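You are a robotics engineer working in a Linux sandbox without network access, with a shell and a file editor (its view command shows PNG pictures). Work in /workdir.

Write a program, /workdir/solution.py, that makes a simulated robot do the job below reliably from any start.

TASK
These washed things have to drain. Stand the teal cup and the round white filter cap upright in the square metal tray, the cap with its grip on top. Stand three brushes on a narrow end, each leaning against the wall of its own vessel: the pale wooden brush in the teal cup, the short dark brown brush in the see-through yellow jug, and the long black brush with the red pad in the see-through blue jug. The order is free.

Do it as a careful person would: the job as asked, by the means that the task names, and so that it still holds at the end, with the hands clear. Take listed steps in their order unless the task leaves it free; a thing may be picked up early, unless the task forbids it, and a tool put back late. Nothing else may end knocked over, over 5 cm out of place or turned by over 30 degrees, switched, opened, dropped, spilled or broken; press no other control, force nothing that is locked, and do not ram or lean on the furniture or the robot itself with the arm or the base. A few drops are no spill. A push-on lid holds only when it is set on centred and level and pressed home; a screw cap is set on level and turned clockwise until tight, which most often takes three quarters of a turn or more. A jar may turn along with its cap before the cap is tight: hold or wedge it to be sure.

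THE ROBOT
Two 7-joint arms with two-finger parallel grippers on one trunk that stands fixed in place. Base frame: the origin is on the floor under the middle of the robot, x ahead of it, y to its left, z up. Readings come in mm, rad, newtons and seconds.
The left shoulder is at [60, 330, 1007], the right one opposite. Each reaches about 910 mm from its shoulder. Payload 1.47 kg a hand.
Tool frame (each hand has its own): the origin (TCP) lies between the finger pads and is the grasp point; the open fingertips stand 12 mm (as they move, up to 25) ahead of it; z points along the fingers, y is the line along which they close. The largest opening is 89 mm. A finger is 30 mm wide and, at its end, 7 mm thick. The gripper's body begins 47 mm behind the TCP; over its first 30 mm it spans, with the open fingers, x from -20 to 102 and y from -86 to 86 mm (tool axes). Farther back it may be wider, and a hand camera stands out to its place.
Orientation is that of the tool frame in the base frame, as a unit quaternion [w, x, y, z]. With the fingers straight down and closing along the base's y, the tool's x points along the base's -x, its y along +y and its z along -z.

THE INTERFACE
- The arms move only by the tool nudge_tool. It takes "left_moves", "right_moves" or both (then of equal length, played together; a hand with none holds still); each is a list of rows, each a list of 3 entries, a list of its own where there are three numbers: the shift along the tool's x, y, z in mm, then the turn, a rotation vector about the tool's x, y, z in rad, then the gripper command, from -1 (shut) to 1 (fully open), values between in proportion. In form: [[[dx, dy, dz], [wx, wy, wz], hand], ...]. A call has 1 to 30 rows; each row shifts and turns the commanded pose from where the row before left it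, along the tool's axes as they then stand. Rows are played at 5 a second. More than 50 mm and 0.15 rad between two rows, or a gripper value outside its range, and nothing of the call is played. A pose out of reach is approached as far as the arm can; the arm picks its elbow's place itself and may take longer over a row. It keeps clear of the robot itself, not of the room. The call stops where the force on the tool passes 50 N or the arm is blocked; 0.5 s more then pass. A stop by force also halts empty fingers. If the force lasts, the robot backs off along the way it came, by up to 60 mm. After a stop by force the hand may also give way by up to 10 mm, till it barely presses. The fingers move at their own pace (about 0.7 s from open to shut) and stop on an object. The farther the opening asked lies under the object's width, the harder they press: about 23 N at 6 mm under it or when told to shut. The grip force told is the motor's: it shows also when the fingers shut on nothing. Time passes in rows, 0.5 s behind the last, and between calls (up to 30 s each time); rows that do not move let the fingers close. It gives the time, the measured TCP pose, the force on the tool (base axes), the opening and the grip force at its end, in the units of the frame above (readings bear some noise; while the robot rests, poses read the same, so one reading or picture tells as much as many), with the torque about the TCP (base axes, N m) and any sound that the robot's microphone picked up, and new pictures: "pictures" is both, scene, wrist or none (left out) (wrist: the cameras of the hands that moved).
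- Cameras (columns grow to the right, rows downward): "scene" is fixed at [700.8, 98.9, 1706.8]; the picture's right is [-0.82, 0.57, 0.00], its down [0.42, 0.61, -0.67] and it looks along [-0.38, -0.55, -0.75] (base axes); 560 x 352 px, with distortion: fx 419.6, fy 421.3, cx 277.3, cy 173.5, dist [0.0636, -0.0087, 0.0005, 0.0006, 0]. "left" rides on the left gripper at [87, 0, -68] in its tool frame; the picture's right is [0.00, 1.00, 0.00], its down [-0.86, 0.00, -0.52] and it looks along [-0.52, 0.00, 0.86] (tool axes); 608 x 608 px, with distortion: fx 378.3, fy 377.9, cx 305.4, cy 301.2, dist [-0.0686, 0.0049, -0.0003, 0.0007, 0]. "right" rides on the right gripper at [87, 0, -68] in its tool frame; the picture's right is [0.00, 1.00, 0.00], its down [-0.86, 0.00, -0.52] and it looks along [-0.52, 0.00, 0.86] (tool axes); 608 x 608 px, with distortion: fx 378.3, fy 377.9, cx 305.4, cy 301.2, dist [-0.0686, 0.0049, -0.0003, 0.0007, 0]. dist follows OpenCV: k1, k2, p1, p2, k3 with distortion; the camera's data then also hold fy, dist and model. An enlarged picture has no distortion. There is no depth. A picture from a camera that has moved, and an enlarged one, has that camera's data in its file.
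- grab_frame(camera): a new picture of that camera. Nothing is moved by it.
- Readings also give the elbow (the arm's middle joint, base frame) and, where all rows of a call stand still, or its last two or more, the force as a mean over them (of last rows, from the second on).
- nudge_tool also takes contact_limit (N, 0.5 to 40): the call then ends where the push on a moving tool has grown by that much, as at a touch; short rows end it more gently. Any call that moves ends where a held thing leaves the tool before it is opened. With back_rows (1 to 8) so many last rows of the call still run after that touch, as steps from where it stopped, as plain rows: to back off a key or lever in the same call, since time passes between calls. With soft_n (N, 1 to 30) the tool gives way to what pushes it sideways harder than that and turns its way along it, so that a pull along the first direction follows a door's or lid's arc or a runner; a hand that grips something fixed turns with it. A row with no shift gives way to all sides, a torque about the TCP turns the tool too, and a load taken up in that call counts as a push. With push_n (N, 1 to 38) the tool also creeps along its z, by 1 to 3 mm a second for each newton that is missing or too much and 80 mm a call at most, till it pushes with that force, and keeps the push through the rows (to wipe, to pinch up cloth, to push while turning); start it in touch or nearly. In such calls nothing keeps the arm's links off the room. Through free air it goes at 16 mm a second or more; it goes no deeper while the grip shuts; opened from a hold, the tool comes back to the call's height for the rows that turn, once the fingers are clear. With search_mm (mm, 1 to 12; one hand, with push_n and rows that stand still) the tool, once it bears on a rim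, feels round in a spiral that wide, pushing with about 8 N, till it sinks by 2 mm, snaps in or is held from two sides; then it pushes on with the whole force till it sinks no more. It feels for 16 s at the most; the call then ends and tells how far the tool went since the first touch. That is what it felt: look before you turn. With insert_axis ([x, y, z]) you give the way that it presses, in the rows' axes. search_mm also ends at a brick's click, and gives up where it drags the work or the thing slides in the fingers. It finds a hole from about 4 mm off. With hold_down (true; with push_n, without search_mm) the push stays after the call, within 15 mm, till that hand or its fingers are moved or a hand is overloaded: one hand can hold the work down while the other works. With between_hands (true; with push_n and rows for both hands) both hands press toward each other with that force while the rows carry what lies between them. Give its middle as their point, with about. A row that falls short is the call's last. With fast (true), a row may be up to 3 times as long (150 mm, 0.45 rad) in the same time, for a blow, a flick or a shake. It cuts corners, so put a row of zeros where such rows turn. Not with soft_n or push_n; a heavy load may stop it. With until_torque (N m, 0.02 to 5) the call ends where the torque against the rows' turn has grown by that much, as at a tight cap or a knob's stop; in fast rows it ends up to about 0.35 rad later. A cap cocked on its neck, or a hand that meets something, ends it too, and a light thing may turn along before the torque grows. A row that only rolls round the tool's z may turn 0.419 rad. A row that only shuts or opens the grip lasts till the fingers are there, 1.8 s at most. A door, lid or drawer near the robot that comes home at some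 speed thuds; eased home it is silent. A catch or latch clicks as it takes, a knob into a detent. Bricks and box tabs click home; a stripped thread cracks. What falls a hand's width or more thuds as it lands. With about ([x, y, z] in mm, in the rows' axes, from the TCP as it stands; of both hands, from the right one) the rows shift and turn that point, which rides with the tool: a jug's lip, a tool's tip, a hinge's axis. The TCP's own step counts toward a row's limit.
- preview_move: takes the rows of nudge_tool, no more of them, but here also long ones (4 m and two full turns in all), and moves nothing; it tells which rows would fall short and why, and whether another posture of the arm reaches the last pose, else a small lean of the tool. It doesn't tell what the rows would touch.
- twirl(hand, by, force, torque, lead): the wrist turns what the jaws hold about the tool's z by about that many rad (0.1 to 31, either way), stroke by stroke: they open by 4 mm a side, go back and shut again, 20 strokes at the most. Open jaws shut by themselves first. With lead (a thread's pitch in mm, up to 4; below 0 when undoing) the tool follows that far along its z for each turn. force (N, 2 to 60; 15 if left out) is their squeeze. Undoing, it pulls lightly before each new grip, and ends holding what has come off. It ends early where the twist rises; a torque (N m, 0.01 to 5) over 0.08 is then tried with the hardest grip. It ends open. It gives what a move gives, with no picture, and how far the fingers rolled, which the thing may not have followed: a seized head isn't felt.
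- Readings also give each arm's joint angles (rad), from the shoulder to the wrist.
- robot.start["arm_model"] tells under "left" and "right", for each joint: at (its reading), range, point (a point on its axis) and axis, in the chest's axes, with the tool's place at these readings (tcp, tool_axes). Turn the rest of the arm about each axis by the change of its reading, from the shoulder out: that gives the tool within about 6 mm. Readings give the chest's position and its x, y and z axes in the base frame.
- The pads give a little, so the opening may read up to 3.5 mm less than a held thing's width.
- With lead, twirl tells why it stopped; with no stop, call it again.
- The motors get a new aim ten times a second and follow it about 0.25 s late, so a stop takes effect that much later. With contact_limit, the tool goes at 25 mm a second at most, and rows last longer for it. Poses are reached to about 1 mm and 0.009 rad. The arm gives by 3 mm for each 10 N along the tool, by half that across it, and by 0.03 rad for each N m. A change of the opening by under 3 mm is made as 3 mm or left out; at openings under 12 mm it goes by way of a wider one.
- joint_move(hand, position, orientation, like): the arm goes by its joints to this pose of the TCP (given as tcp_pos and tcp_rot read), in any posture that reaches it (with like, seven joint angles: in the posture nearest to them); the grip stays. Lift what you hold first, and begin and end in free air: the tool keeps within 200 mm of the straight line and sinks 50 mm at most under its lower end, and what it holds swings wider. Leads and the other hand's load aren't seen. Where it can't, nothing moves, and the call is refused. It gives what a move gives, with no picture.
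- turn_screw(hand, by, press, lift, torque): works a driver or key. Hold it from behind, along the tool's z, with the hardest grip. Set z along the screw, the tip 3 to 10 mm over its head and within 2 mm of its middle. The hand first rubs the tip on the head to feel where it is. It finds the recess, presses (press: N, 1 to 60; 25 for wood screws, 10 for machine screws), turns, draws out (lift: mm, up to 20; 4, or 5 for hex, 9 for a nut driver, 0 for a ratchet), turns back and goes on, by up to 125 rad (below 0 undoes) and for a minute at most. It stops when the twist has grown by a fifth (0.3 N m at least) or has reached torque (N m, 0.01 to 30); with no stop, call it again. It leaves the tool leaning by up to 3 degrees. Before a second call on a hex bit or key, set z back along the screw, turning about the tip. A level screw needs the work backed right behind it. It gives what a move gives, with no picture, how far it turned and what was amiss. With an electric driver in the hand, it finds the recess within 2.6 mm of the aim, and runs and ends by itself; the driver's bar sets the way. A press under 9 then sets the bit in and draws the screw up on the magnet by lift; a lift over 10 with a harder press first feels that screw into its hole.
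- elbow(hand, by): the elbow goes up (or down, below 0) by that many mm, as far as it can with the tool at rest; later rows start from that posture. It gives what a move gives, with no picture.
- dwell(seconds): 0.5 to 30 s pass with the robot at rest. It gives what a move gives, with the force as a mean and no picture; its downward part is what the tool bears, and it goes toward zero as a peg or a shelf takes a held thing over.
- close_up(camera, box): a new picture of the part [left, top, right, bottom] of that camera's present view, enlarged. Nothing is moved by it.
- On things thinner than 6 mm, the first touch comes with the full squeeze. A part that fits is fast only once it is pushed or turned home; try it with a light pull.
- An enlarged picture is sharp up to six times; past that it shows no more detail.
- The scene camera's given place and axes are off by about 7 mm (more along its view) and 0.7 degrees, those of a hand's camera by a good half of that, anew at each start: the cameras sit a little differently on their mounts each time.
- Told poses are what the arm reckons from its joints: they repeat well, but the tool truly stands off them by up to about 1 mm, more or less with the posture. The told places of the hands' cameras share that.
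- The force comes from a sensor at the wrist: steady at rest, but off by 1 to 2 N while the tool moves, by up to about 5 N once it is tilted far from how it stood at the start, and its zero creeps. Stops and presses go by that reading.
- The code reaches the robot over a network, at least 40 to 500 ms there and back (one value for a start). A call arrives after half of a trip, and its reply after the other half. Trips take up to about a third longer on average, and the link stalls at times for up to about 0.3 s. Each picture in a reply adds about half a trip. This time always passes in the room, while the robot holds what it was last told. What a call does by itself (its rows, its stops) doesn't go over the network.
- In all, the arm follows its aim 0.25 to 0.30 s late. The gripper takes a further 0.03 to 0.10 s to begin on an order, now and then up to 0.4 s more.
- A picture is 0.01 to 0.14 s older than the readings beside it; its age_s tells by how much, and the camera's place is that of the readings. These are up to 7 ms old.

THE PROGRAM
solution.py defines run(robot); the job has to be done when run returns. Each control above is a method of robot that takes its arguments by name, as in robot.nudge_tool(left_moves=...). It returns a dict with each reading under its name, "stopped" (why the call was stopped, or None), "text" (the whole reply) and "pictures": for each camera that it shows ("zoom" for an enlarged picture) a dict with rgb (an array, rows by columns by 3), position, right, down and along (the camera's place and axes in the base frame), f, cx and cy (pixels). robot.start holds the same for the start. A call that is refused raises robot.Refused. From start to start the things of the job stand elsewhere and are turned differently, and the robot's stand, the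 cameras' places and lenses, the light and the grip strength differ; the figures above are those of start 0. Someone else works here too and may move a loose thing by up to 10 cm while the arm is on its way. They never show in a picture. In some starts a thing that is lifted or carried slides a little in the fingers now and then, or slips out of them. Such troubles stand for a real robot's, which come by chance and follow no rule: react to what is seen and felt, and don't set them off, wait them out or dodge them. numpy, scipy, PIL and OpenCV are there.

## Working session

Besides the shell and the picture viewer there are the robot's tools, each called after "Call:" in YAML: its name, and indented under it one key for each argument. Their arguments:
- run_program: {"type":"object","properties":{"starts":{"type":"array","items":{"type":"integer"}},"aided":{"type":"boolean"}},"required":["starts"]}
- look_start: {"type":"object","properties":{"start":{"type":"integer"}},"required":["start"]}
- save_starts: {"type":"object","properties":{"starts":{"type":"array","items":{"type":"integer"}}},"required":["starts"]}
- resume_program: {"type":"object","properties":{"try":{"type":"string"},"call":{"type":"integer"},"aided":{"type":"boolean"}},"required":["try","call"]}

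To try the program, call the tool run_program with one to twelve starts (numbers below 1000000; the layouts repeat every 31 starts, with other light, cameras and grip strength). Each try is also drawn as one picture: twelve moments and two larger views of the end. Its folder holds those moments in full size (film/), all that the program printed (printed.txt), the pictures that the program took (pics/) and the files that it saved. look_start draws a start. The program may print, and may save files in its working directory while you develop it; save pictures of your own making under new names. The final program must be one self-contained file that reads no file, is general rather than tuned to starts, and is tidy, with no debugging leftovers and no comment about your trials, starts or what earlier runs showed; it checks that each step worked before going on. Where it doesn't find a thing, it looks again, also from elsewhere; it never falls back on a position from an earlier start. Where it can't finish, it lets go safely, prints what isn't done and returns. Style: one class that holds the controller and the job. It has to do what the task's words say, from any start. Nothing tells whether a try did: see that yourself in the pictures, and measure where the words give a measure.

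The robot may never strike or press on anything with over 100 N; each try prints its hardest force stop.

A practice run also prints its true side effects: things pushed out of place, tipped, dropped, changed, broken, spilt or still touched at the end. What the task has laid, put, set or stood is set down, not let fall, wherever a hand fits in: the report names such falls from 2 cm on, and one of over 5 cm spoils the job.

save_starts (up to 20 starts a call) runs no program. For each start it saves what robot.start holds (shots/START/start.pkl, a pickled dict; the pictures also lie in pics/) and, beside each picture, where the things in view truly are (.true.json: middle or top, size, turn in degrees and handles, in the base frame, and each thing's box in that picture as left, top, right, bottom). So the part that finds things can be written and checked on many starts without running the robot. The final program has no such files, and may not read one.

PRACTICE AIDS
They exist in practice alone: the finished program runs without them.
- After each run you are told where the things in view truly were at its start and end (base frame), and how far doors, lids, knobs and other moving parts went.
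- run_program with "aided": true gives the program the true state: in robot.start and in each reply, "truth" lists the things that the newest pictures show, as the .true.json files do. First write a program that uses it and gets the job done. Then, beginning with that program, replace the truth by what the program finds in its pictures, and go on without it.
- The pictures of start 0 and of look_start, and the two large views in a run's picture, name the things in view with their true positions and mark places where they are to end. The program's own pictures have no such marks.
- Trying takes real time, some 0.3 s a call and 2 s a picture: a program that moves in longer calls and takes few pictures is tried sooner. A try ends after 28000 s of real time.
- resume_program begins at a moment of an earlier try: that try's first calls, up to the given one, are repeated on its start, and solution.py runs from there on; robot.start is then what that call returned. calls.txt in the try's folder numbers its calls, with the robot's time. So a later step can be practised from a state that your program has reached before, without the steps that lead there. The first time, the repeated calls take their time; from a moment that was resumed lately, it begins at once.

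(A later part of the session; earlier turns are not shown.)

```bash
cd /workdir && wc -l src/*.py dev/*.py && cat src/10_shapes.py
```

```text
   263 src/10_shapes.py
   171 src/20_pictures.py
   263 src/30_arm.py
   173 src/40_see.py
   220 src/50_plan.py
   124 src/55_find.py
   179 src/60_job.py
    31 dev/bench.py
    34 dev/cases.py
    22 dev/col.py
  1393 dev/core.py
     7 dev/crop.py
    26 dev/dbg.py
    66 dev/dims.py
    44 dev/exp1.py
    43 dev/exp2.py
    16 dev/exp3.py
    21 dev/exp4.py
    36 dev/fitbottle.py
    18 dev/geo.py
    47 dev/kin.py
    94 dev/logged.py
    21 dev/m1.py
    13 dev/m2.py
    11 dev/m3.py
     8 dev/m4.py
    18 dev/m5.py
    13 dev/mont.py
     9 dev/offplan.py
    29 dev/ortho.py
    23 dev/rooms.py
    11 dev/rooms2.py
    10 dev/tcal.py
    10 dev/tcap.py
    15 dev/topview.py
     7 dev/trace.py
     6 dev/troom.py
    13 dev/truthworld.py
    21 dev/tsurvey.py
    66 dev/vis0.py
  3595 total
"""Stand the washed things up to drain.

Each thing has a small 3D model. The models are matched to the outlines in the
cameras' pictures, which gives the things' poses, the counter's height and the
cameras' mounting errors. Grasps and placings are then chosen among many
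candidates by reach and clearance, and every step is checked by sight and touch.

Units are mm and rad. A pose is a 4x4 matrix. A thing's own frame has its origin
in the middle of its foot, x along its length (or toward its handle) and z up.
"""
from collections import Counter
from contextlib import suppress
from itertools import product
from types import SimpleNamespace as Record

import cv2
import numpy as np
from scipy.spatial import ConvexHull, cKDTree
from scipy.spatial.transform import Rotation

X, Y, Z = np.eye(3)
DEG = np.pi / 180


# ---------------------------------------------------------------- geometry

def unit(v):
    return v / np.linalg.norm(v, axis=-1, keepdims=True)


def pose(rotation, place):
    T = np.eye(4)
    T[:3, :3], T[:3, 3] = rotation, place
    return T


def shift(v):
    return pose(np.eye(3), v)


def turn(axis, angle):
    return pose(Rotation.from_rotvec(axis * angle).as_matrix(), 0)


def twist(step):
    """The pose for a shift step[:3] and a rotation vector step[3:]."""
    return pose(Rotation.from_rotvec(step[3:]).as_matrix(), step[:3])


def frame(y, z, place):
    return pose(np.stack([np.cross(y, z), y, z], axis=1), place)


def inverse(T):
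    return np.linalg.inv(T)


def carry(T, points):
    """Points moved by a pose, or by each of a stack of poses."""
    moved = points @ np.swapaxes(T[..., :3, :3], -1, -2)
    return moved + (T[:3, 3] if T.ndim == 2 else T[..., None, :3, 3])


def apart(A, B):
    """Distance and angle between two poses."""
    cosine = (np.trace(A[:3, :3].T @ B[:3, :3]) - 1) / 2
    return np.linalg.norm(A[:3, 3] - B[:3, 3]), np.arccos(np.clip(cosine, -1, 1))


def between(A, B, step, angle):
    """Poses on the straight way from A to B, with B but without A."""
    spin = Rotation.from_matrix(A[:3, :3].T @ B[:3, :3]).as_rotvec()
    way = B[:3, 3] - A[:3, 3]
    n = int(np.ceil(max(np.linalg.norm(way) / step, np.linalg.norm(spin) / angle, 1)))
    return [shift(way * k / n) @ A @ turn(spin, k / n) for k in range(1, n + 1)]


# ------------------------------------------------------------------ shapes

def ring(half_x, half_y, corner, z, at=(0, 0), n=5):
    """Corners of a level rectangle with rounded corners."""
    a = np.linspace(0, np.pi / 2, n)
    quarter = np.c_[half_x - corner * (1 - np.cos(a)), half_y - corner * (1 - np.sin(a))]
    xy = np.vstack([quarter, quarter[::-1] * [-1, 1], -quarter, quarter[::-1] * [1, -1]])
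    return np.c_[xy + at, np.full(len(xy), z)]


def disc(radius, z, at=(0, 0)):
    return ring(radius, radius, radius, z, at, n=9)


def block(half_x, half_y, corner, low, high, edge, at=(0, 0)):
    """Corners of a block with rounded upright corners and rounded edges."""
    return np.vstack([ring(half_x - a * edge, half_y - a * edge, max(corner - a * edge, 0.1),
                           z + sign * b * edge, at)
                      for z, sign in ((low, 1), (high, -1)) for a, b in ((0, 1), (0.29, 0.29), (1, 0))])


def box(low, high):
    return np.array(list(product(*zip(low, high))), float)


def rod(a, b, radius):
    """Corners of a round bar that lies in the x-z plane."""
    t = np.linspace(0, 2 * np.pi, 12, endpoint=False)[:, None]
    circle = radius * (np.cos(t) * unit(np.cross(np.subtract(b, a), Y)) + np.sin(t) * Y)
    return np.vstack([a + circle, b + circle])


def planes(corners):
    return np.unique(ConvexHull(corners).equations.round(3), axis=0)


def part(corners, colour=None, kind="solid"):
    """A convex part: 'solid', 'open' at the top, 'clear' and open, or a mere 'line'.

    Its outline is looked for in the pictures unless colour is None.
    """
    corners = np.vstack(corners)
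    return Record(corners=corners, colour=colour, kind=kind,
                  planes=planes(corners) if kind in ("solid", "open") else None)


def skin(corners, step, lid=True):
    """Points spread over the surface of a convex body."""
    hull, points = ConvexHull(corners), []
    for triangle, plane in zip(corners[hull.simplices], hull.equations):
        if lid or plane[2] < 0.99:
            n = int(np.linalg.norm(triangle - np.roll(triangle, 1, 0), axis=1).max() / step * 1.5) + 1
            a, b = np.triu_indices(n + 1)
            points.append(np.c_[a, b - a, n - b] @ triangle / n)
    return thin(np.vstack(points), step)


def thin(points, step):
    cells = np.floor(points / step).astype(np.int64) @ [1 << 40, 1 << 20, 1]
    return points[np.unique(cells, return_index=True)[1]]


def model(parts, inside=None, symmetry=1, step=2.5, wrapped=False):
    """A thing: its parts, its hollow, and points for clearance checks on it or on its convex hull."""
    thing = Record(parts=parts, symmetry=symmetry, corners=np.vstack([p.corners for p in parts]))
    points = [skin(p.corners, step, p.kind == "solid") for p in parts if p.kind != "line"]
    if wrapped:
        points = [skin(thing.corners, step), thing.corners]
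    if inside is not None:
        inside = np.vstack(inside)
        points.append(skin(inside, step, lid=False))
        thing.walls = planes(inside)[abs(planes(inside)[:, 2]) < 0.9]
        thing.floor, thing.rim = inside[:, 2].min(), inside[:, 2].max()
    thing.points = np.vstack(points)
    thing.coarse = thin(thing.points, 7)
    low, high = thing.points.min(0), thing.points.max(0)
    thing.middle, thing.radius = (low + high) / 2, np.linalg.norm(high - low) / 2
    return thing


def short_brush(half, colour):
    return model([part(block(half, 18, 11, 18, 42, 5), colour),
                  part(box([8 - half, -11.5, 0], [half - 8, 11.5, 19]), "tan")], symmetry=2, wrapped=True)


def jug(foot, top, height, reach, low, high, colour):
    return model([part([disc(foot, 0), disc(top, height)], "clear " + colour, "clear"),
                  part(disc(top, height), "any", "line"),
                  part(rod([reach - 2, 0, low + 5], [reach, 0, high - 5], 5.3), colour),
                  part(rod([top - 1, 0, high], [reach - 5, 0, high], 5.3), colour),
                  part(rod([foot + 2, 0, low], [reach - 7, 0, low], 5.3), colour)],
                 inside=[disc(foot - 2, 4), disc(top - 2, height)])


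def pump_bottle(y, colour):
    return [part([ring(45, 57, 36, 0, (0, y)), ring(48, 60, 39, 8, (0, y)), ring(48, 60, 39, 146, (0, y)),
                  ring(43, 54, 36, 158, (0, y)), disc(14, 176, (0, y))], colour),
            part(box([-18, y - 18, 176], [18, y + 18, 234])),
            part(box([-124, y - 7, 203], [0, y + 7, 230]))]


def column(x, y, radius, height):
    return part([disc(radius, 0, (x, y)), disc(radius, height, (x, y))])


CUP, CAP, TRAY = "teal cup", "filter cap", "metal tray"
PALE, BROWN, LONG = "pale wooden brush", "dark brown brush", "long black brush"
YELLOW, BLUE, ROOM = "yellow jug", "blue jug", "row of pump bottles"

MODELS = {
    CUP: model([part([ring(61, 37.5, 17, 0, n=3), ring(66.5, 42, 20, 66, n=3)], "teal", "open"),
                part(ring(63, 38.5, 17, 66, n=3), "any", "line")],
               inside=[ring(57.5, 34, 14, 4, n=3), ring(63, 38.5, 17, 66, n=3)], symmetry=2),
    CAP: model([part([disc(29, 0), disc(29, 13)], "white"),
                part(block(26, 5, 2, 12, 37.5, 1.2), "white")], symmetry=2),
    TRAY: model([part([ring(98, 98, 15, 0), ring(99, 99, 18.5, 44)], "any", "open"),
                 part(ring(98, 98, 17.5, 44), "any", "line")],
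                inside=[ring(95, 95, 14, 4), ring(97, 97, 17, 44)], symmetry=4, step=3.5),
    PALE: short_brush(60, "tan"),
    BROWN: short_brush(50, "brown"),
    LONG: model([part([block(63.5, 29.5, 14, 0, 17.5, 3, (-59, 0)), block(3, 11, 3, 0, 17.5, 2, (20, 0))], "black"),
                 part(block(53.5, 11, 8, 0, 17, 3, (68.5, 0)), "black"),
                 part(box([-113.5, -24.5, 17], [-10, 24.5, 20]), "red")], wrapped=True),
    YELLOW: jug(38.5, 44, 100, 77, 25, 87, "yellow"),
    BLUE: jug(43.5, 49.5, 115, 84, 28, 100, "blue"),
}

# What else stands on the counter, seen from the middle pump bottle; x points to the wall.
MODELS[ROOM] = model(
    pump_bottle(180, "blue") + pump_bottle(0, "pink") + pump_bottle(-180, "any")
    + [column(-261, -351, 36, 55), column(19, -381, 46, 215), column(-102, -441, 46, 215),
       column(-221, -522, 46, 215), column(-391, -564, 46, 215), column(-165, 547, 56, 120),
       part(box([-250, 535, 0], [-200, 570, 115])), part(box([-175, 535, 150], [-145, 620, 270])),
       part(box([-310, 610, 0], [-20, 850, 310]))], step=7)
COUNTER_EDGE, BACK_WALL = -477, 115
CUPBOARD_FRONT, CUPBOARD_BOTTOM = -245, 590

WORK_MIDDLE, WORK_HALF = np.array([-270, 100, 0]), (230, 460)  # the free part of the counter

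VESSEL = {CUP: TRAY, CAP: TRAY, PALE: CUP, BROWN: YELLOW, LONG: BLUE}

# Ways to lean a brush: the side that faces the wall, the lean in degrees, and a cost.
SHORT_LEANS = ((-Z, 14, 0), (Y, 20, 2), (-Y, 20, 2), (Z, 27, 3))
LEANS = {PALE: SHORT_LEANS, BROWN: SHORT_LEANS, LONG: ((-Z, 13, 0), (Z, 13, 0.3))}

# The faces that a fallen thing may lie on, as turns about its length in degrees.
FACES = {CUP: (0, 86, 180), CAP: (0, 134), PALE: (0, 90, 180), BROWN: (0, 90, 180), LONG: (0, 180)}

TRUST = 0.05  # the weight of one outline point; their errors are far from independent
SEEN = 0.3  # the least match at which a thing counts as seen


# -------------------------------------------------------------------- hand

HANDS = ("left", "right")
OPEN = 89.0

# How far a camera's told place (mm) and axes (rad) may be off.
MOUNT_ERROR = {"scene": np.array([7, 7, 12, 0.012, 0.012, 0.012]),
               **{hand: np.array([4, 4, 6, 0.007, 0.007, 0.007]) for hand in HANDS}}


def fingertip(opening):
    """How far the fingertips stand ahead of the TCP."""
    return np.sqrt(55 ** 2 - max(opening / 2 - 9, 0) ** 2) - 30


def hand_balls(opening):
    """Balls (x, y, z, radius, wanted clearance) that fill the gripper, in the tool frame."""
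    tip, y = fingertip(opening), opening / 2
    hinge = np.array([0, y + 10, tip - 46])
    knuckle = np.array([0, np.interp(opening, [0, 49, 89], [47, 66, 79]),
                        np.interp(opening, [0, 49, 89], [-46, -54, -67])])
    side = [(x, y + 3.5, tip - z, 3.5, 3) for x in np.linspace(-13, 13, 5) for z in np.linspace(3, 37, 6)]
    side += [(x, y + 6.5, tip - z, 6, 3) for x in (-3.5, 3.5) for z in (14, 22, 30, 38)]
    side += [(*(hinge + [x, 0, 0]), 7, 4) for x in (-8, 0, 8)]
    side += [(*(hinge + (knuckle - hinge) * k), 9, 6) for k in (0.3, 0.55, 0.8, 1)]
    side += [(0, knuckle[1] - 14, knuckle[2] - 12, 9, 6), (-8, y, tip - 58, 8, 5), (8, y, tip - 58, 8, 5)]
    side += [(x, y, -59, 13, 7) for x in (-9, 9) for y in (9, 24, 39)]
    side += [(0, 12, -78, 26, 9), (0, 30, -78, 26, 9), (0, 25, -103, 31, 10), (0, 19, -128, 37, 10)]
    side = np.array(side)
    middle = [(0, 0, z, 43, 12) for z in (-160, -190, -220, -255)]
    middle += [(91, 0, -80, 20, 10), (72, 0, -100, 9, 8), (55, 0, -112, 9, 8),
               (-45, 0, -100, 23, 8), (0, -45, -165, 14, 10)]
    return np.vstack([side, side * [1, -1, 1, 1, 1], middle])
```

```bash
cd /workdir && cat src/20_pictures.py
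```

```text
# ---------------------------------------------------------------- pictures

# Hue and its spread in degrees, then the ranges of saturation and of lightness against the counter's.
COLOURS = {
    "teal": (176, 18, 0.3, 9, -9, 9), "red": (5, 24, 0.6, 9, -9, 9), "pink": (15, 30, 0.14, 0.6, -0.5, 9),
    "tan": (-63, 18, 0.2, 0.8, -1.6, 9), "brown": (-35, 18, 0.25, 0.75, -9, 0),
    "yellow": (-80, 12, 0.5, 9, -9, 9), "clear yellow": (-69, 18, 0.09, 0.5, -9, 0.3),
    "blue": (132, 18, 0.45, 9, -9, 9), "clear blue": (120, 30, 0.07, 0.5, -9, 0.1),
    "white": (0, 360, -1, 0.12, -0.6, 9), "black": (0, 360, -1, 0.25, -9, -0.75),
}


def camera_pose(picture):
    axes = np.stack([picture["right"], picture["down"], picture["along"]], axis=1)
    return pose(Rotation.from_matrix(axes).as_matrix(), picture["position"])


def chroma(rgb):
    """Red and blue against green, and lightness, all as logarithms."""
    light = np.log(cv2.GaussianBlur(rgb.astype("f4"), (0, 0), 1) + 12)
    return light[..., ::2] - light[..., 1:2], light.mean(2)


def colour_cast(picture):
    tint, light = chroma(picture["rgb"])
    return np.median(tint[(light > np.median(light) - 0.2) & (picture["rgb"].max(2) < 250)], axis=0)


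def make_view(picture, camera, cast):
    """A picture without distortion and colour cast, with its edges."""
    rgb, f, centre = picture["rgb"], picture["f"], np.array([picture["cx"], picture["cy"]])
    free = np.ones(rgb.shape[:2], "u1")
    if "dist" in picture:
        lens, ideal = (np.array([[f, 0, centre[0]], [0, fy, centre[1]], [0, 0, 1]]) for fy in (picture["fy"], f))
        rgb, free = (cv2.undistort(image, lens, np.array(picture["dist"]), None, ideal) for image in (rgb, free))
    free = cv2.erode(free, np.ones((11, 11)), borderValue=0)
    smooth = np.log(cv2.GaussianBlur(rgb.astype("f4"), (0, 0), 0.8) + 20)
    dx, dy = (cv2.Scharr(smooth, -1, *order, scale=1 / 16) for order in ((1, 0), (0, 1)))
    tint, light = chroma(rgb)
    tint -= cast
    return Record(camera=camera, told=camera_pose(picture), f=f, centre=centre, free=free, colours={},
                  edges=np.dstack([(dx * dx).sum(2), (dx * dy).sum(2), (dy * dy).sum(2)]),
                  hue=np.arctan2(tint[..., 1], tint[..., 0]) / DEG, saturation=np.linalg.norm(tint, axis=2),
                  light=light - np.percentile(light, 60))


def colour_map(view, colour):
    """How well each pixel fits a colour, from 0 to 1."""
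    if colour not in view.colours:
        hue, spread, dull, vivid, dark, bright = COLOURS[colour]
        margins = ((spread - abs((view.hue - hue + 180) % 360 - 180)) / 12,
                   (view.saturation - dull) / (0.5 * abs(dull)), (vivid - view.saturation) / (0.5 * vivid),
                   (view.light - dark) / 0.4, (bright - view.light) / 0.4)
        view.colours[colour] = np.clip(0.7 + np.minimum.reduce(margins), 0, 1).astype("f4")
    return view.colours[colour]


def project(view, points):
    """Pixels of points that are given in the camera's frame."""
    return view.f * points[..., :2] / np.maximum(points[..., 2:], 1) + view.centre


def sample(image, pixels):
    return cv2.remap(image, np.asarray(pixels, "f4"), None, cv2.INTER_LINEAR)


def evidence(view, colour, pixels, normals, scale):
    """How much the pixels look like the edge of a thing of that colour, and the edge's strength."""
    xx, xy, yy = np.moveaxis(sample(view.edges, pixels), -1, 0)
    nx, ny = np.moveaxis(normals.astype("f4"), -1, 0)
    across = np.maximum(xx * nx * nx + 2 * xy * nx * ny + yy * ny * ny, 0)
    likeness = across ** 2 / (xx + yy + 0.06 ** 2) / (xx + yy + 1e-9)
    if colour in COLOURS:
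        aside = ((2 + scale) * normals).astype("f4")
        inner, outer = (sample(colour_map(view, colour), pixels + side * aside) for side in (-1, 1))
        if colour == "white":  # in the shade it is grey, but still lighter than what lies round it
            outer = 1.5 * np.clip(1 - (sample(view.light, pixels - aside) - sample(view.light, pixels + aside)) / 0.2, 0, 1)
        likeness *= (0.1 + 0.9 * inner) * (1 - 0.6 * outer)
    return likeness, np.sqrt(across)


def outline(thing, T, step):
    """Points along the outlines of a thing that T poses in a camera's frame, their normals and parts."""
    found = [(np.zeros((0, 3)), np.zeros((0, 2)), np.zeros(0, int))]
    for index, piece in enumerate(thing.parts):
        corners = carry(T, piece.corners)
        if piece.colour is None or corners[:, 2].min() < 15:
            continue
        flat = corners[:, :2] / corners[:, 2:] * corners[:, 2].mean()
        start = cv2.convexHull(flat.astype("f4"), returnPoints=False)[:, 0]
        end = np.roll(start, -1)
        sides = flat[end] - flat[start]
        lengths = np.linalg.norm(sides, axis=1) + 1e-9
        ends = np.cumsum(lengths)
        along = np.arange(step / 2, ends[-1], step)
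        k = np.searchsorted(ends, along)
        share = ((ends[k] - along) / lengths[k])[:, None]
        found.append((corners[start[k]] * share + corners[end[k]] * (1 - share),
                      sides[k, ::-1] * [1, -1] / lengths[k, None], np.full(len(k), index)))
    return [np.concatenate(column) for column in zip(*found)]


def hidden(thing, T, points):
    """Which of the points in a camera's frame lie behind a thing that T poses in it."""
    middle, rays = carry(T, thing.middle), unit(points)
    near = np.flatnonzero(np.linalg.norm(np.cross(rays, middle), axis=1) < thing.radius)
    behind, back = np.zeros(len(points), bool), inverse(T)
    points = carry(back, points[near])
    for piece in thing.parts:
        if piece.planes is None or not len(near):
            continue
        height = points @ piece.planes[:, :3].T + piece.planes[:, 3] + 0.7
        rate = (back[:3, 3] - points) @ piece.planes[:, :3].T
        crossing = -height / np.where(abs(rate) < 1e-9, 1e-9, rate)
        enter, exits = np.where(rate < 0, crossing, -9).max(1), np.where(rate >= 0, crossing, 9)
        through = (enter < exits.min(1)) & (exits.min(1) > 0) & (enter < 1)
        if piece.kind == "open":
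            through &= (enter > 0) | (piece.planes[exits.argmin(1), 2] < 0.99)
        behind[near] |= through
    return behind


def edge_offsets(view, thing, points, normals, parts, reach):
    """For outline points, the offset in pixels to the likeliest edge within reach mm, and its likeness."""
    scale = view.f / points[:, 2].mean()
    span = int(max(3, reach * scale))
    offsets = np.arange(-span - 1, span + 2)
    pixels = project(view, points)[:, None] + offsets[:, None] * normals[:, None]
    likeness, strength = np.zeros((2, len(points), len(offsets)))
    for index in np.unique(parts):
        own = parts == index
        likeness[own], strength[own] = evidence(view, thing.parts[index].colour, pixels[own], normals[own, None], scale)
    before, at, after = strength[:, :-2], strength[:, 1:-1], strength[:, 2:]
    likeness = likeness[:, 1:-1] * (at >= before) * (at >= after)
    best = np.arange(len(points)), (likeness * at ** 0.25 * np.exp(-0.5 * (offsets[1:-1] / span) ** 2)).argmax(1)
    finer = 0.5 * (after - before)[best] / np.maximum((2 * at - before - after)[best], 1e-6)
    return offsets[1:-1][best[1]] + np.clip(finer, -1, 1), likeness[best], scale


def vote(view, thing, poses, shifts, slack):
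    """For every pose and shift in a camera's frame: the support that its outline has, and the share in view."""
    support, shown = np.zeros((2, len(poses), len(shifts)))
    middles = carry(poses, thing.middle[None]) + shifts
    sizes = view.f * (thing.radius + slack) / np.maximum(middles[..., 2:], 40)
    size = np.array(view.free.shape[::-1])
    low, high = project(view, middles) - 1.5 * sizes, project(view, middles) + 1.5 * sizes
    inside = ((low < size) & (high > 0)).all(2) & (middles[..., 2] > 0)
    if not inside.any():
        return support, shown
    scale = view.f / max(np.median(middles[inside][:, 2]), 80)
    stride = 2 if scale < 2 else 3
    low, high = np.maximum(low[inside].min(0), 0).astype(int), np.minimum(high[inside].max(0), size).astype(int) + 1
    grid = np.dstack(np.meshgrid(*(np.arange(a, b, stride, dtype="f4") for a, b in zip(low, high))))
    free, kernel = sample(view.free, grid), np.ones([2 * int(slack * scale / stride) + 1] * 2, "u1")
    colours, maps = sorted({piece.colour for piece in thing.parts} - {None}), []
    for colour in colours:
        layers = np.array([cv2.dilate(evidence(view, colour, grid, normal, scale)[0], kernel)
                           for normal in np.exp(1j * np.pi / 8 * np.arange(16)).view(float).reshape(16, 2)])
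        maps.extend((layers - 0.6 * layers.mean(0)) * free)
    maps = np.array(maps)
    first = np.array([16 * colours.index(piece.colour) if piece.colour else 0 for piece in thing.parts])
    for k in np.flatnonzero(inside.any(1)):
        points, normals, parts = outline(thing, poses[k], 1.2 * slack + 2)
        pixels = (project(view, points + shifts[inside[k], None]) - low) / stride + 0.5
        u, v = (np.clip(pixels[..., n].astype(int), 0, free.shape[1 - n] - 1) for n in (0, 1))
        facing = np.round(np.arctan2(normals[:, 1], normals[:, 0]) * 8 / np.pi).astype(int) % 16
        support[k, inside[k]] = maps[first[parts] + facing, v, u].sum(1) / max(len(points), 1)
        shown[k, inside[k]] = free[v, u].sum(1) / max(len(points), 1)
    return support, shown
```

```bash
cd /workdir && cat src/30_arm.py
```

```text
# --------------------------------------------------------------------- job

class Drainer:
    """Looks, plans and moves till the five things stand where they can drain."""

    def __init__(self, robot):
        self.robot = robot
        self.state = robot.start
        self.arms = {hand: self.read_arm(hand) for hand in HANDS}
        self.grip = {hand: OPEN for hand in HANDS}  # the opening asked of each hand
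        self.mounts = {camera: np.zeros(6) for camera in ("scene", *HANDS)}  # the cameras' errors
        self.table = 900.0  # the counter's height, till it is measured
        self.at = {}        # the pose of each thing that has been found
        self.load = None    # the thing in a hand: name, hand, width, and pose in the tool frame
        self.casts = {camera: colour_cast(self.state["pictures"][camera]) for camera in self.mounts}
        self.scene = self.view(self.state["pictures"]["scene"], "scene")

    # ---------------------------------------------------------- kinematics

    def read_arm(self, hand):
        told = self.state["arm_model"][hand]
        chest = pose(np.array(self.state["chest axes"]).T, self.state["chest position"])
        axes = unit(np.array(told["axis"]) @ chest[:3, :3].T)
        points = carry(chest, np.array(told["point"]))
        tool = Rotation.from_matrix(np.array(told["tool_axes"]).T).as_matrix()
        low, high = np.array(told["range"]).T
        eye = inverse(self.tool(hand)) @ camera_pose(self.state["pictures"][hand])
        return Record(zero=np.array(told["at"]), low=low, high=high, axes=axes, points=points, eye=eye,
                      cross=np.array([np.cross(np.eye(3), a) for a in axes]),
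                      tool=chest @ pose(tool, told["tcp"]), shoulder=points[0])

    def tool(self, hand):
        w, x, y, z = self.state[hand + "_tcp_rot"]
        return pose(Rotation.from_quat([x, y, z, w]).as_matrix(), self.state[hand + "_tcp_pos"])

    def joints(self, hand):
        return np.array(self.state[hand + "_joint angles"])

    def width(self, hand):
        return self.state[hand + "_gripper_width"]

    def forward(self, hand, q):
        """Tool poses, joint points and joint axes for rows of joint angles."""
        arm, q = self.arms[hand], np.atleast_2d(q)
        T, points, axes = np.tile(np.eye(4), (len(q), 1, 1)), [], []
        for j in range(7):
            points.append(T[:, :3, :3] @ arm.points[j] + T[:, :3, 3])
            axes.append(T[:, :3, :3] @ arm.axes[j])
            angle, K = (q[:, j] - arm.zero[j])[:, None, None], arm.cross[j]
            T[:, :3, :3] = T[:, :3, :3] @ (np.eye(3) + np.sin(angle) * K + (1 - np.cos(angle)) * (K @ K))
            T[:, :3, 3] = points[-1] - T[:, :3, :3] @ arm.points[j]
        return T @ arm.tool, np.stack(points, 1), np.stack(axes, 1)

    def solve(self, hand, goals, q, steps=14, tidy=False):
        """Joint angles near q for the goals, and whether they reach; tidy keeps the elbow up."""
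        arm = self.arms[hand]
        q = np.broadcast_to(q, (len(goals), 7)).copy()
        low, high = arm.low + 0.12, arm.high - 0.12
        low[3], high[3], low[5] = 0.62, 2.8, -1.35
        for k in range(steps + 1):
            T, points, axes = self.forward(hand, q)
            spin = Rotation.from_matrix(goals[:, :3, :3] @ T[:, :3, :3].transpose(0, 2, 1)).as_rotvec()
            error = np.hstack([(goals[:, :3, 3] - T[:, :3, 3]) / 300, spin])
            if k == steps:
                return q, np.linalg.norm(error, axis=1) < 0.004
            J = np.concatenate([np.cross(axes, T[:, None, :3, 3] - points) / 300, axes], axis=2)
            wish = np.zeros_like(q)
            if k < steps - 4:
                wish = 0.5 * (np.clip(q, low + 0.25, high - 0.25) - q)
                wish[:, 2] -= 0.3 * tidy * q[:, 2]
            rest = error - np.einsum("nj,njk->nk", wish, J)
            gram = J.transpose(0, 2, 1) @ J + 0.001 * np.eye(6)
            step = wish + (J @ np.linalg.solve(gram, rest[..., None]))[..., 0]
            q += step * np.minimum(1, 0.5 / (abs(step).max(1, keepdims=True) + 1e-9))
            if tidy and k < steps // 2:
                q[:, 6] = (q[:, 6] + np.pi) % (2 * np.pi) - np.pi
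                q[:, :6] = np.clip(q[:, :6], low[:6], high[:6])
            else:
                q = np.clip(q, low, high)

    def postures(self, hand, goals):
        """The easiest posture for each goal, and whether there is one."""
        arm = self.arms[hand]
        way = goals[:, :3, 3] - 200 * goals[:, :3, 2] - arm.shoulder
        wrists = np.array([[0, 1.2], [0, -0.3], [1.2, 0.9], [-1.2, 0.9]])
        q = np.zeros((len(goals), len(wrists), 7))
        q[..., 0] = arm.axes[0, 2] * np.arctan2(way[:, 1], way[:, 0])[:, None]
        q[..., 1], q[..., 3], q[..., 4:6] = 0.2, 1.4, wrists
        q, goals = q.reshape(-1, 7), np.repeat(goals, len(wrists), axis=0)
        T, _, axes = self.forward(hand, q)
        roll = np.einsum("nij,nik->njk", T[:, :3, :3], goals[:, :3, :3])
        q[:, 6] = (np.arctan2(roll[:, 1, 0] - roll[:, 0, 1], roll[:, 0, 0] + roll[:, 1, 1])
                   * np.sign((axes[:, 6] * T[:, :3, 2]).sum(1)))
        q, ok = self.solve(hand, goals, q, steps=22, tidy=True)
        best = (self.strain(q) + 99 * ~ok).reshape(-1, len(wrists)).argmin(1)
        best += np.arange(len(best)) * len(wrists)
        return q[best], ok[best]

    @staticmethod
    def strain(q):
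        """How awkward a posture is: stretched, folded, twisted or near a joint's end."""
        def over(value, limit):
            return np.maximum(value - limit, 0)
        return (4 * over(1.0, q[..., 3]) + 2 * over(q[..., 3], 2.4) + 0.3 * abs(q[..., 2])
                + 1.5 * over(abs(q[..., 2]), 1.0) + 0.1 * abs(q[..., 4]) + over(abs(q[..., 4]), 1.9)
                + 2 * over(-q[..., 5], 1.0) + 0.05 * abs(q[..., 6]) + 2 * over(abs(q[..., 6]), 2.5))

    def reach_left(self, hand, goals):
        """A quick upper bound on how much farther the arm could stretch at the goals."""
        way = goals[..., :3, 3] - 247 * goals[..., :3, 2] - self.arms[hand].shoulder
        along = (way * goals[..., :3, 2]).sum(-1)
        across = np.sqrt(np.maximum((way ** 2).sum(-1) - along ** 2, 0))
        return 649 - np.hypot(along, across - 76)

    # ----------------------------------------------------------- clearance

    def obstacles(self, without=()):
        without = [*without, self.load and self.load.name]
        points = [carry(T, MODELS[name].points) for name, T in self.at.items() if name not in without]
        return cKDTree(np.vstack(points or [np.zeros(3)]), balanced_tree=False, compact_nodes=False)

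    def gaps(self, tree, centres, radii):
        """Free room round each ball, up to about 30 mm."""
        radii = np.broadcast_to(radii, centres.shape[:-1])
        distance = centres[..., 2] - self.table
        for group, bound in ((radii < 15, 45), (radii >= 15, 115)):
            near = tree.query(centres[group], distance_upper_bound=bound)[0]
            distance[group] = np.minimum(distance[group], np.minimum(near, bound))
        if ROOM in self.at:
            depth, _, height = np.moveaxis(carry(inverse(self.at[ROOM]), centres), -1, 0)
            cupboard = np.maximum(CUPBOARD_FRONT - depth, CUPBOARD_BOTTOM - height)
            distance = np.minimum(distance, np.minimum(BACK_WALL - depth, cupboard))
        return distance - radii

    def hand_room(self, tree, tools, opening):
        """For each tool pose, the gripper's least clearance as a share of what is wanted."""
        balls = hand_balls(opening)
        return (self.gaps(tree, carry(tools, balls[:, :3]), balls[:, 3]) / balls[:, 4]).min(-1)

    def arm_balls(self, hand, q):
        _, points, axes = self.forward(hand, q)
        wrist, elbow = points[:, 5], points[:, 3]
        back = axes[:, 4] * np.sign(((elbow - wrist) * axes[:, 4]).sum(1, keepdims=True))
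        centres = [wrist, wrist + 48 * axes[:, 5], wrist - 48 * axes[:, 5], elbow]
        centres += [wrist + back * d for d in (70, 140, 210, 280)]
        return np.stack(centres, 1), np.array([48, 44, 44, 65, 62, 55, 55, 60])

    def arm_room(self, tree, hand, q):
        return self.gaps(tree, *self.arm_balls(hand, q)).min(-1) / 15

    def load_room(self, tree, name, poses):
        return self.gaps(tree, carry(poses, MODELS[name].coarse), 2).min(-1) / 6

    # -------------------------------------------------------------- moving

    def play(self, hand, poses, still=1, **options):
        """Lead the tool through the poses. Returns None, or why it stopped on the way."""
        command = 2 * self.grip[hand] / OPEN - 1
        poses = list(poses)
        poses += (poses[-1:] or [self.tool(hand)]) * still
        while poses:
            rows, last = [], self.tool(hand)
            while poses and len(rows) < 30:
                way = between(last, poses[0], 48, 0.145)
                if len(way) == 1:
                    poses.pop(0)
                step, last = inverse(last) @ way[0], way[0]
                rows.append([step[:3, 3].tolist(), Rotation.from_matrix(step[:3, :3]).as_rotvec().tolist(), command])
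            self.state = self.robot.nudge_tool(**{hand + "_moves": rows}, **options)
            if self.load:
                self.at[self.load.name] = self.tool(self.load.hand) @ self.load.pose
            if self.state["stopped"]:
                return self.state["stopped"]
        return None

    def line(self, hand, *goals, step=25, **options):
        poses = [self.tool(hand)]
        for goal in goals:
            poses += between(poses[-1], goal, step, step / 200)
        return self.play(hand, poses[1:], **options)

    def set_grip(self, hand, opening):
        self.grip[hand] = opening
        self.play(hand, [], still=2)

    def route(self, hand, goal):
        """A way from here to the posture goal: its tool poses, and how far it is from being clear."""
        tree, start = self.obstacles(), self.joints(hand)
        ends = self.forward(hand, [start, goal])[0]
        inward = unit((self.arms[hand].shoulder - ends[:, :3, 3]) * [1, 1, 0])
        options = list(product((0, 50, 100, 160, 230), (0, 70, 160, 280)))
        vias = []
        for q, T, back in zip((start, goal), ends, inward):
            raised = np.array([shift(up * Z + far * back) @ T for up, far in options])
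            reached, ok = self.solve(hand, raised, q, steps=20)
            vias.append([(up + far, via) for (up, far), via, good in zip(options, reached, ok) if good] or [(0, q)])
        load = self.load if self.load and self.load.hand == hand else None
        opening = self.width(hand) if load else max(self.width(hand), self.grip[hand])

        def room(q):
            tools = self.forward(hand, q)[0]
            least = np.minimum(self.hand_room(tree, tools, opening), self.arm_room(tree, hand, q))
            return np.minimum(least, self.load_room(tree, load.name, tools @ load.pose)) if load else least

        def leg(a, b):
            n = int(abs(b - a) @ [45, 45, 25, 35, 18, 20, 12]) + 2
            return np.linspace(a, b, min(n, 60))

        def shortfall(q, ease_from=()):
            """Missing clearance along q; near the route's own ends less is asked."""
            places, wanted = self.forward(hand, q)[0][:, :3, 3], np.full(len(q), 3.0)
            for k in ease_from:
                away = np.linalg.norm(places - ends[k, :3, 3], axis=1)
                wanted = np.minimum(wanted, at_ends[k] - 0.3 + away / 45)
            return np.maximum(wanted - room(q), 0).max()

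        at_ends = room(np.array([start, goal]))
        outs = [(shortfall(leg(start, via), (0, 1)), far, via) for far, via in vias[0]]
        ins = [(shortfall(leg(via, goal), (0, 1)), far, via) for far, via in vias[1]]
        pairs = sorted(product(outs, ins), key=lambda p: 600 * max(p[0][0], p[1][0]) + p[0][1] + p[1][1])
        best = (np.inf,)
        for (bad_out, _, a), (bad_in, _, b) in pairs[:90]:
            if max(bad_out, bad_in) < best[0]:
                bad = max(bad_out, bad_in, shortfall(leg(a, b), (0, 1)))
                if bad < best[0]:
                    best = (bad, a, b)
            if best[0] < 0.05:
                break
        bad, a, b = best
        return self.forward(hand, np.vstack([leg(start, a), leg(a, b), leg(b, goal)]))[0], bad

    def travel(self, hand, goal, posture):
        """Go round the obstacles to the tool pose goal. Returns None, or why it didn't get there."""
        tools, bad = self.route(hand, posture)
        if bad > 2.2:
            return "no clear way"
        poses, step = [self.tool(hand)], 45 if self.load is None else 36
        for T, after in zip(tools, [*tools[1:], goal]):
            distance, angle = apart(poses[-1], after)
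            if distance > step or angle > 0.14:
                poses.append(T)
        stop = self.play(hand, poses[1:] + [goal], still=2)
        distance, angle = apart(self.tool(hand), goal)
        if stop is None and (distance > 8 or angle > 0.05):
            return "the arm fell short"
        return stop

    def park(self, hand):
        """Take the empty hand to its rest in front of its shoulder, clear of the work, and untwist the arm."""
        goal = frame(-Y, -Z, self.arms[hand].shoulder * [1, 1, 0] + [270, 0, self.table + 330])
        posture = self.postures(hand, goal[None])[0][0]
        distance, angle = apart(self.tool(hand), goal)
        if (distance > 20 or angle > 0.1) and self.travel(hand, goal, posture):
            rise = np.clip(goal[2, 3] - self.tool(hand)[2, 3], 0, 120)
            self.line(hand, shift(rise * Z) @ self.tool(hand), contact_limit=8)
            self.travel(hand, goal, posture)
        if abs(self.joints(hand) - posture).max() > 0.25 and apart(self.tool(hand), goal)[0] < 120:
            x, y, z, w = Rotation.from_matrix(goal[:3, :3]).as_quat().tolist()
            with suppress(self.robot.Refused):
                self.state = self.robot.joint_move(hand=hand, position=goal[:3, 3].tolist(),
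                                                   orientation=[w, x, y, z], like=posture.tolist())
```

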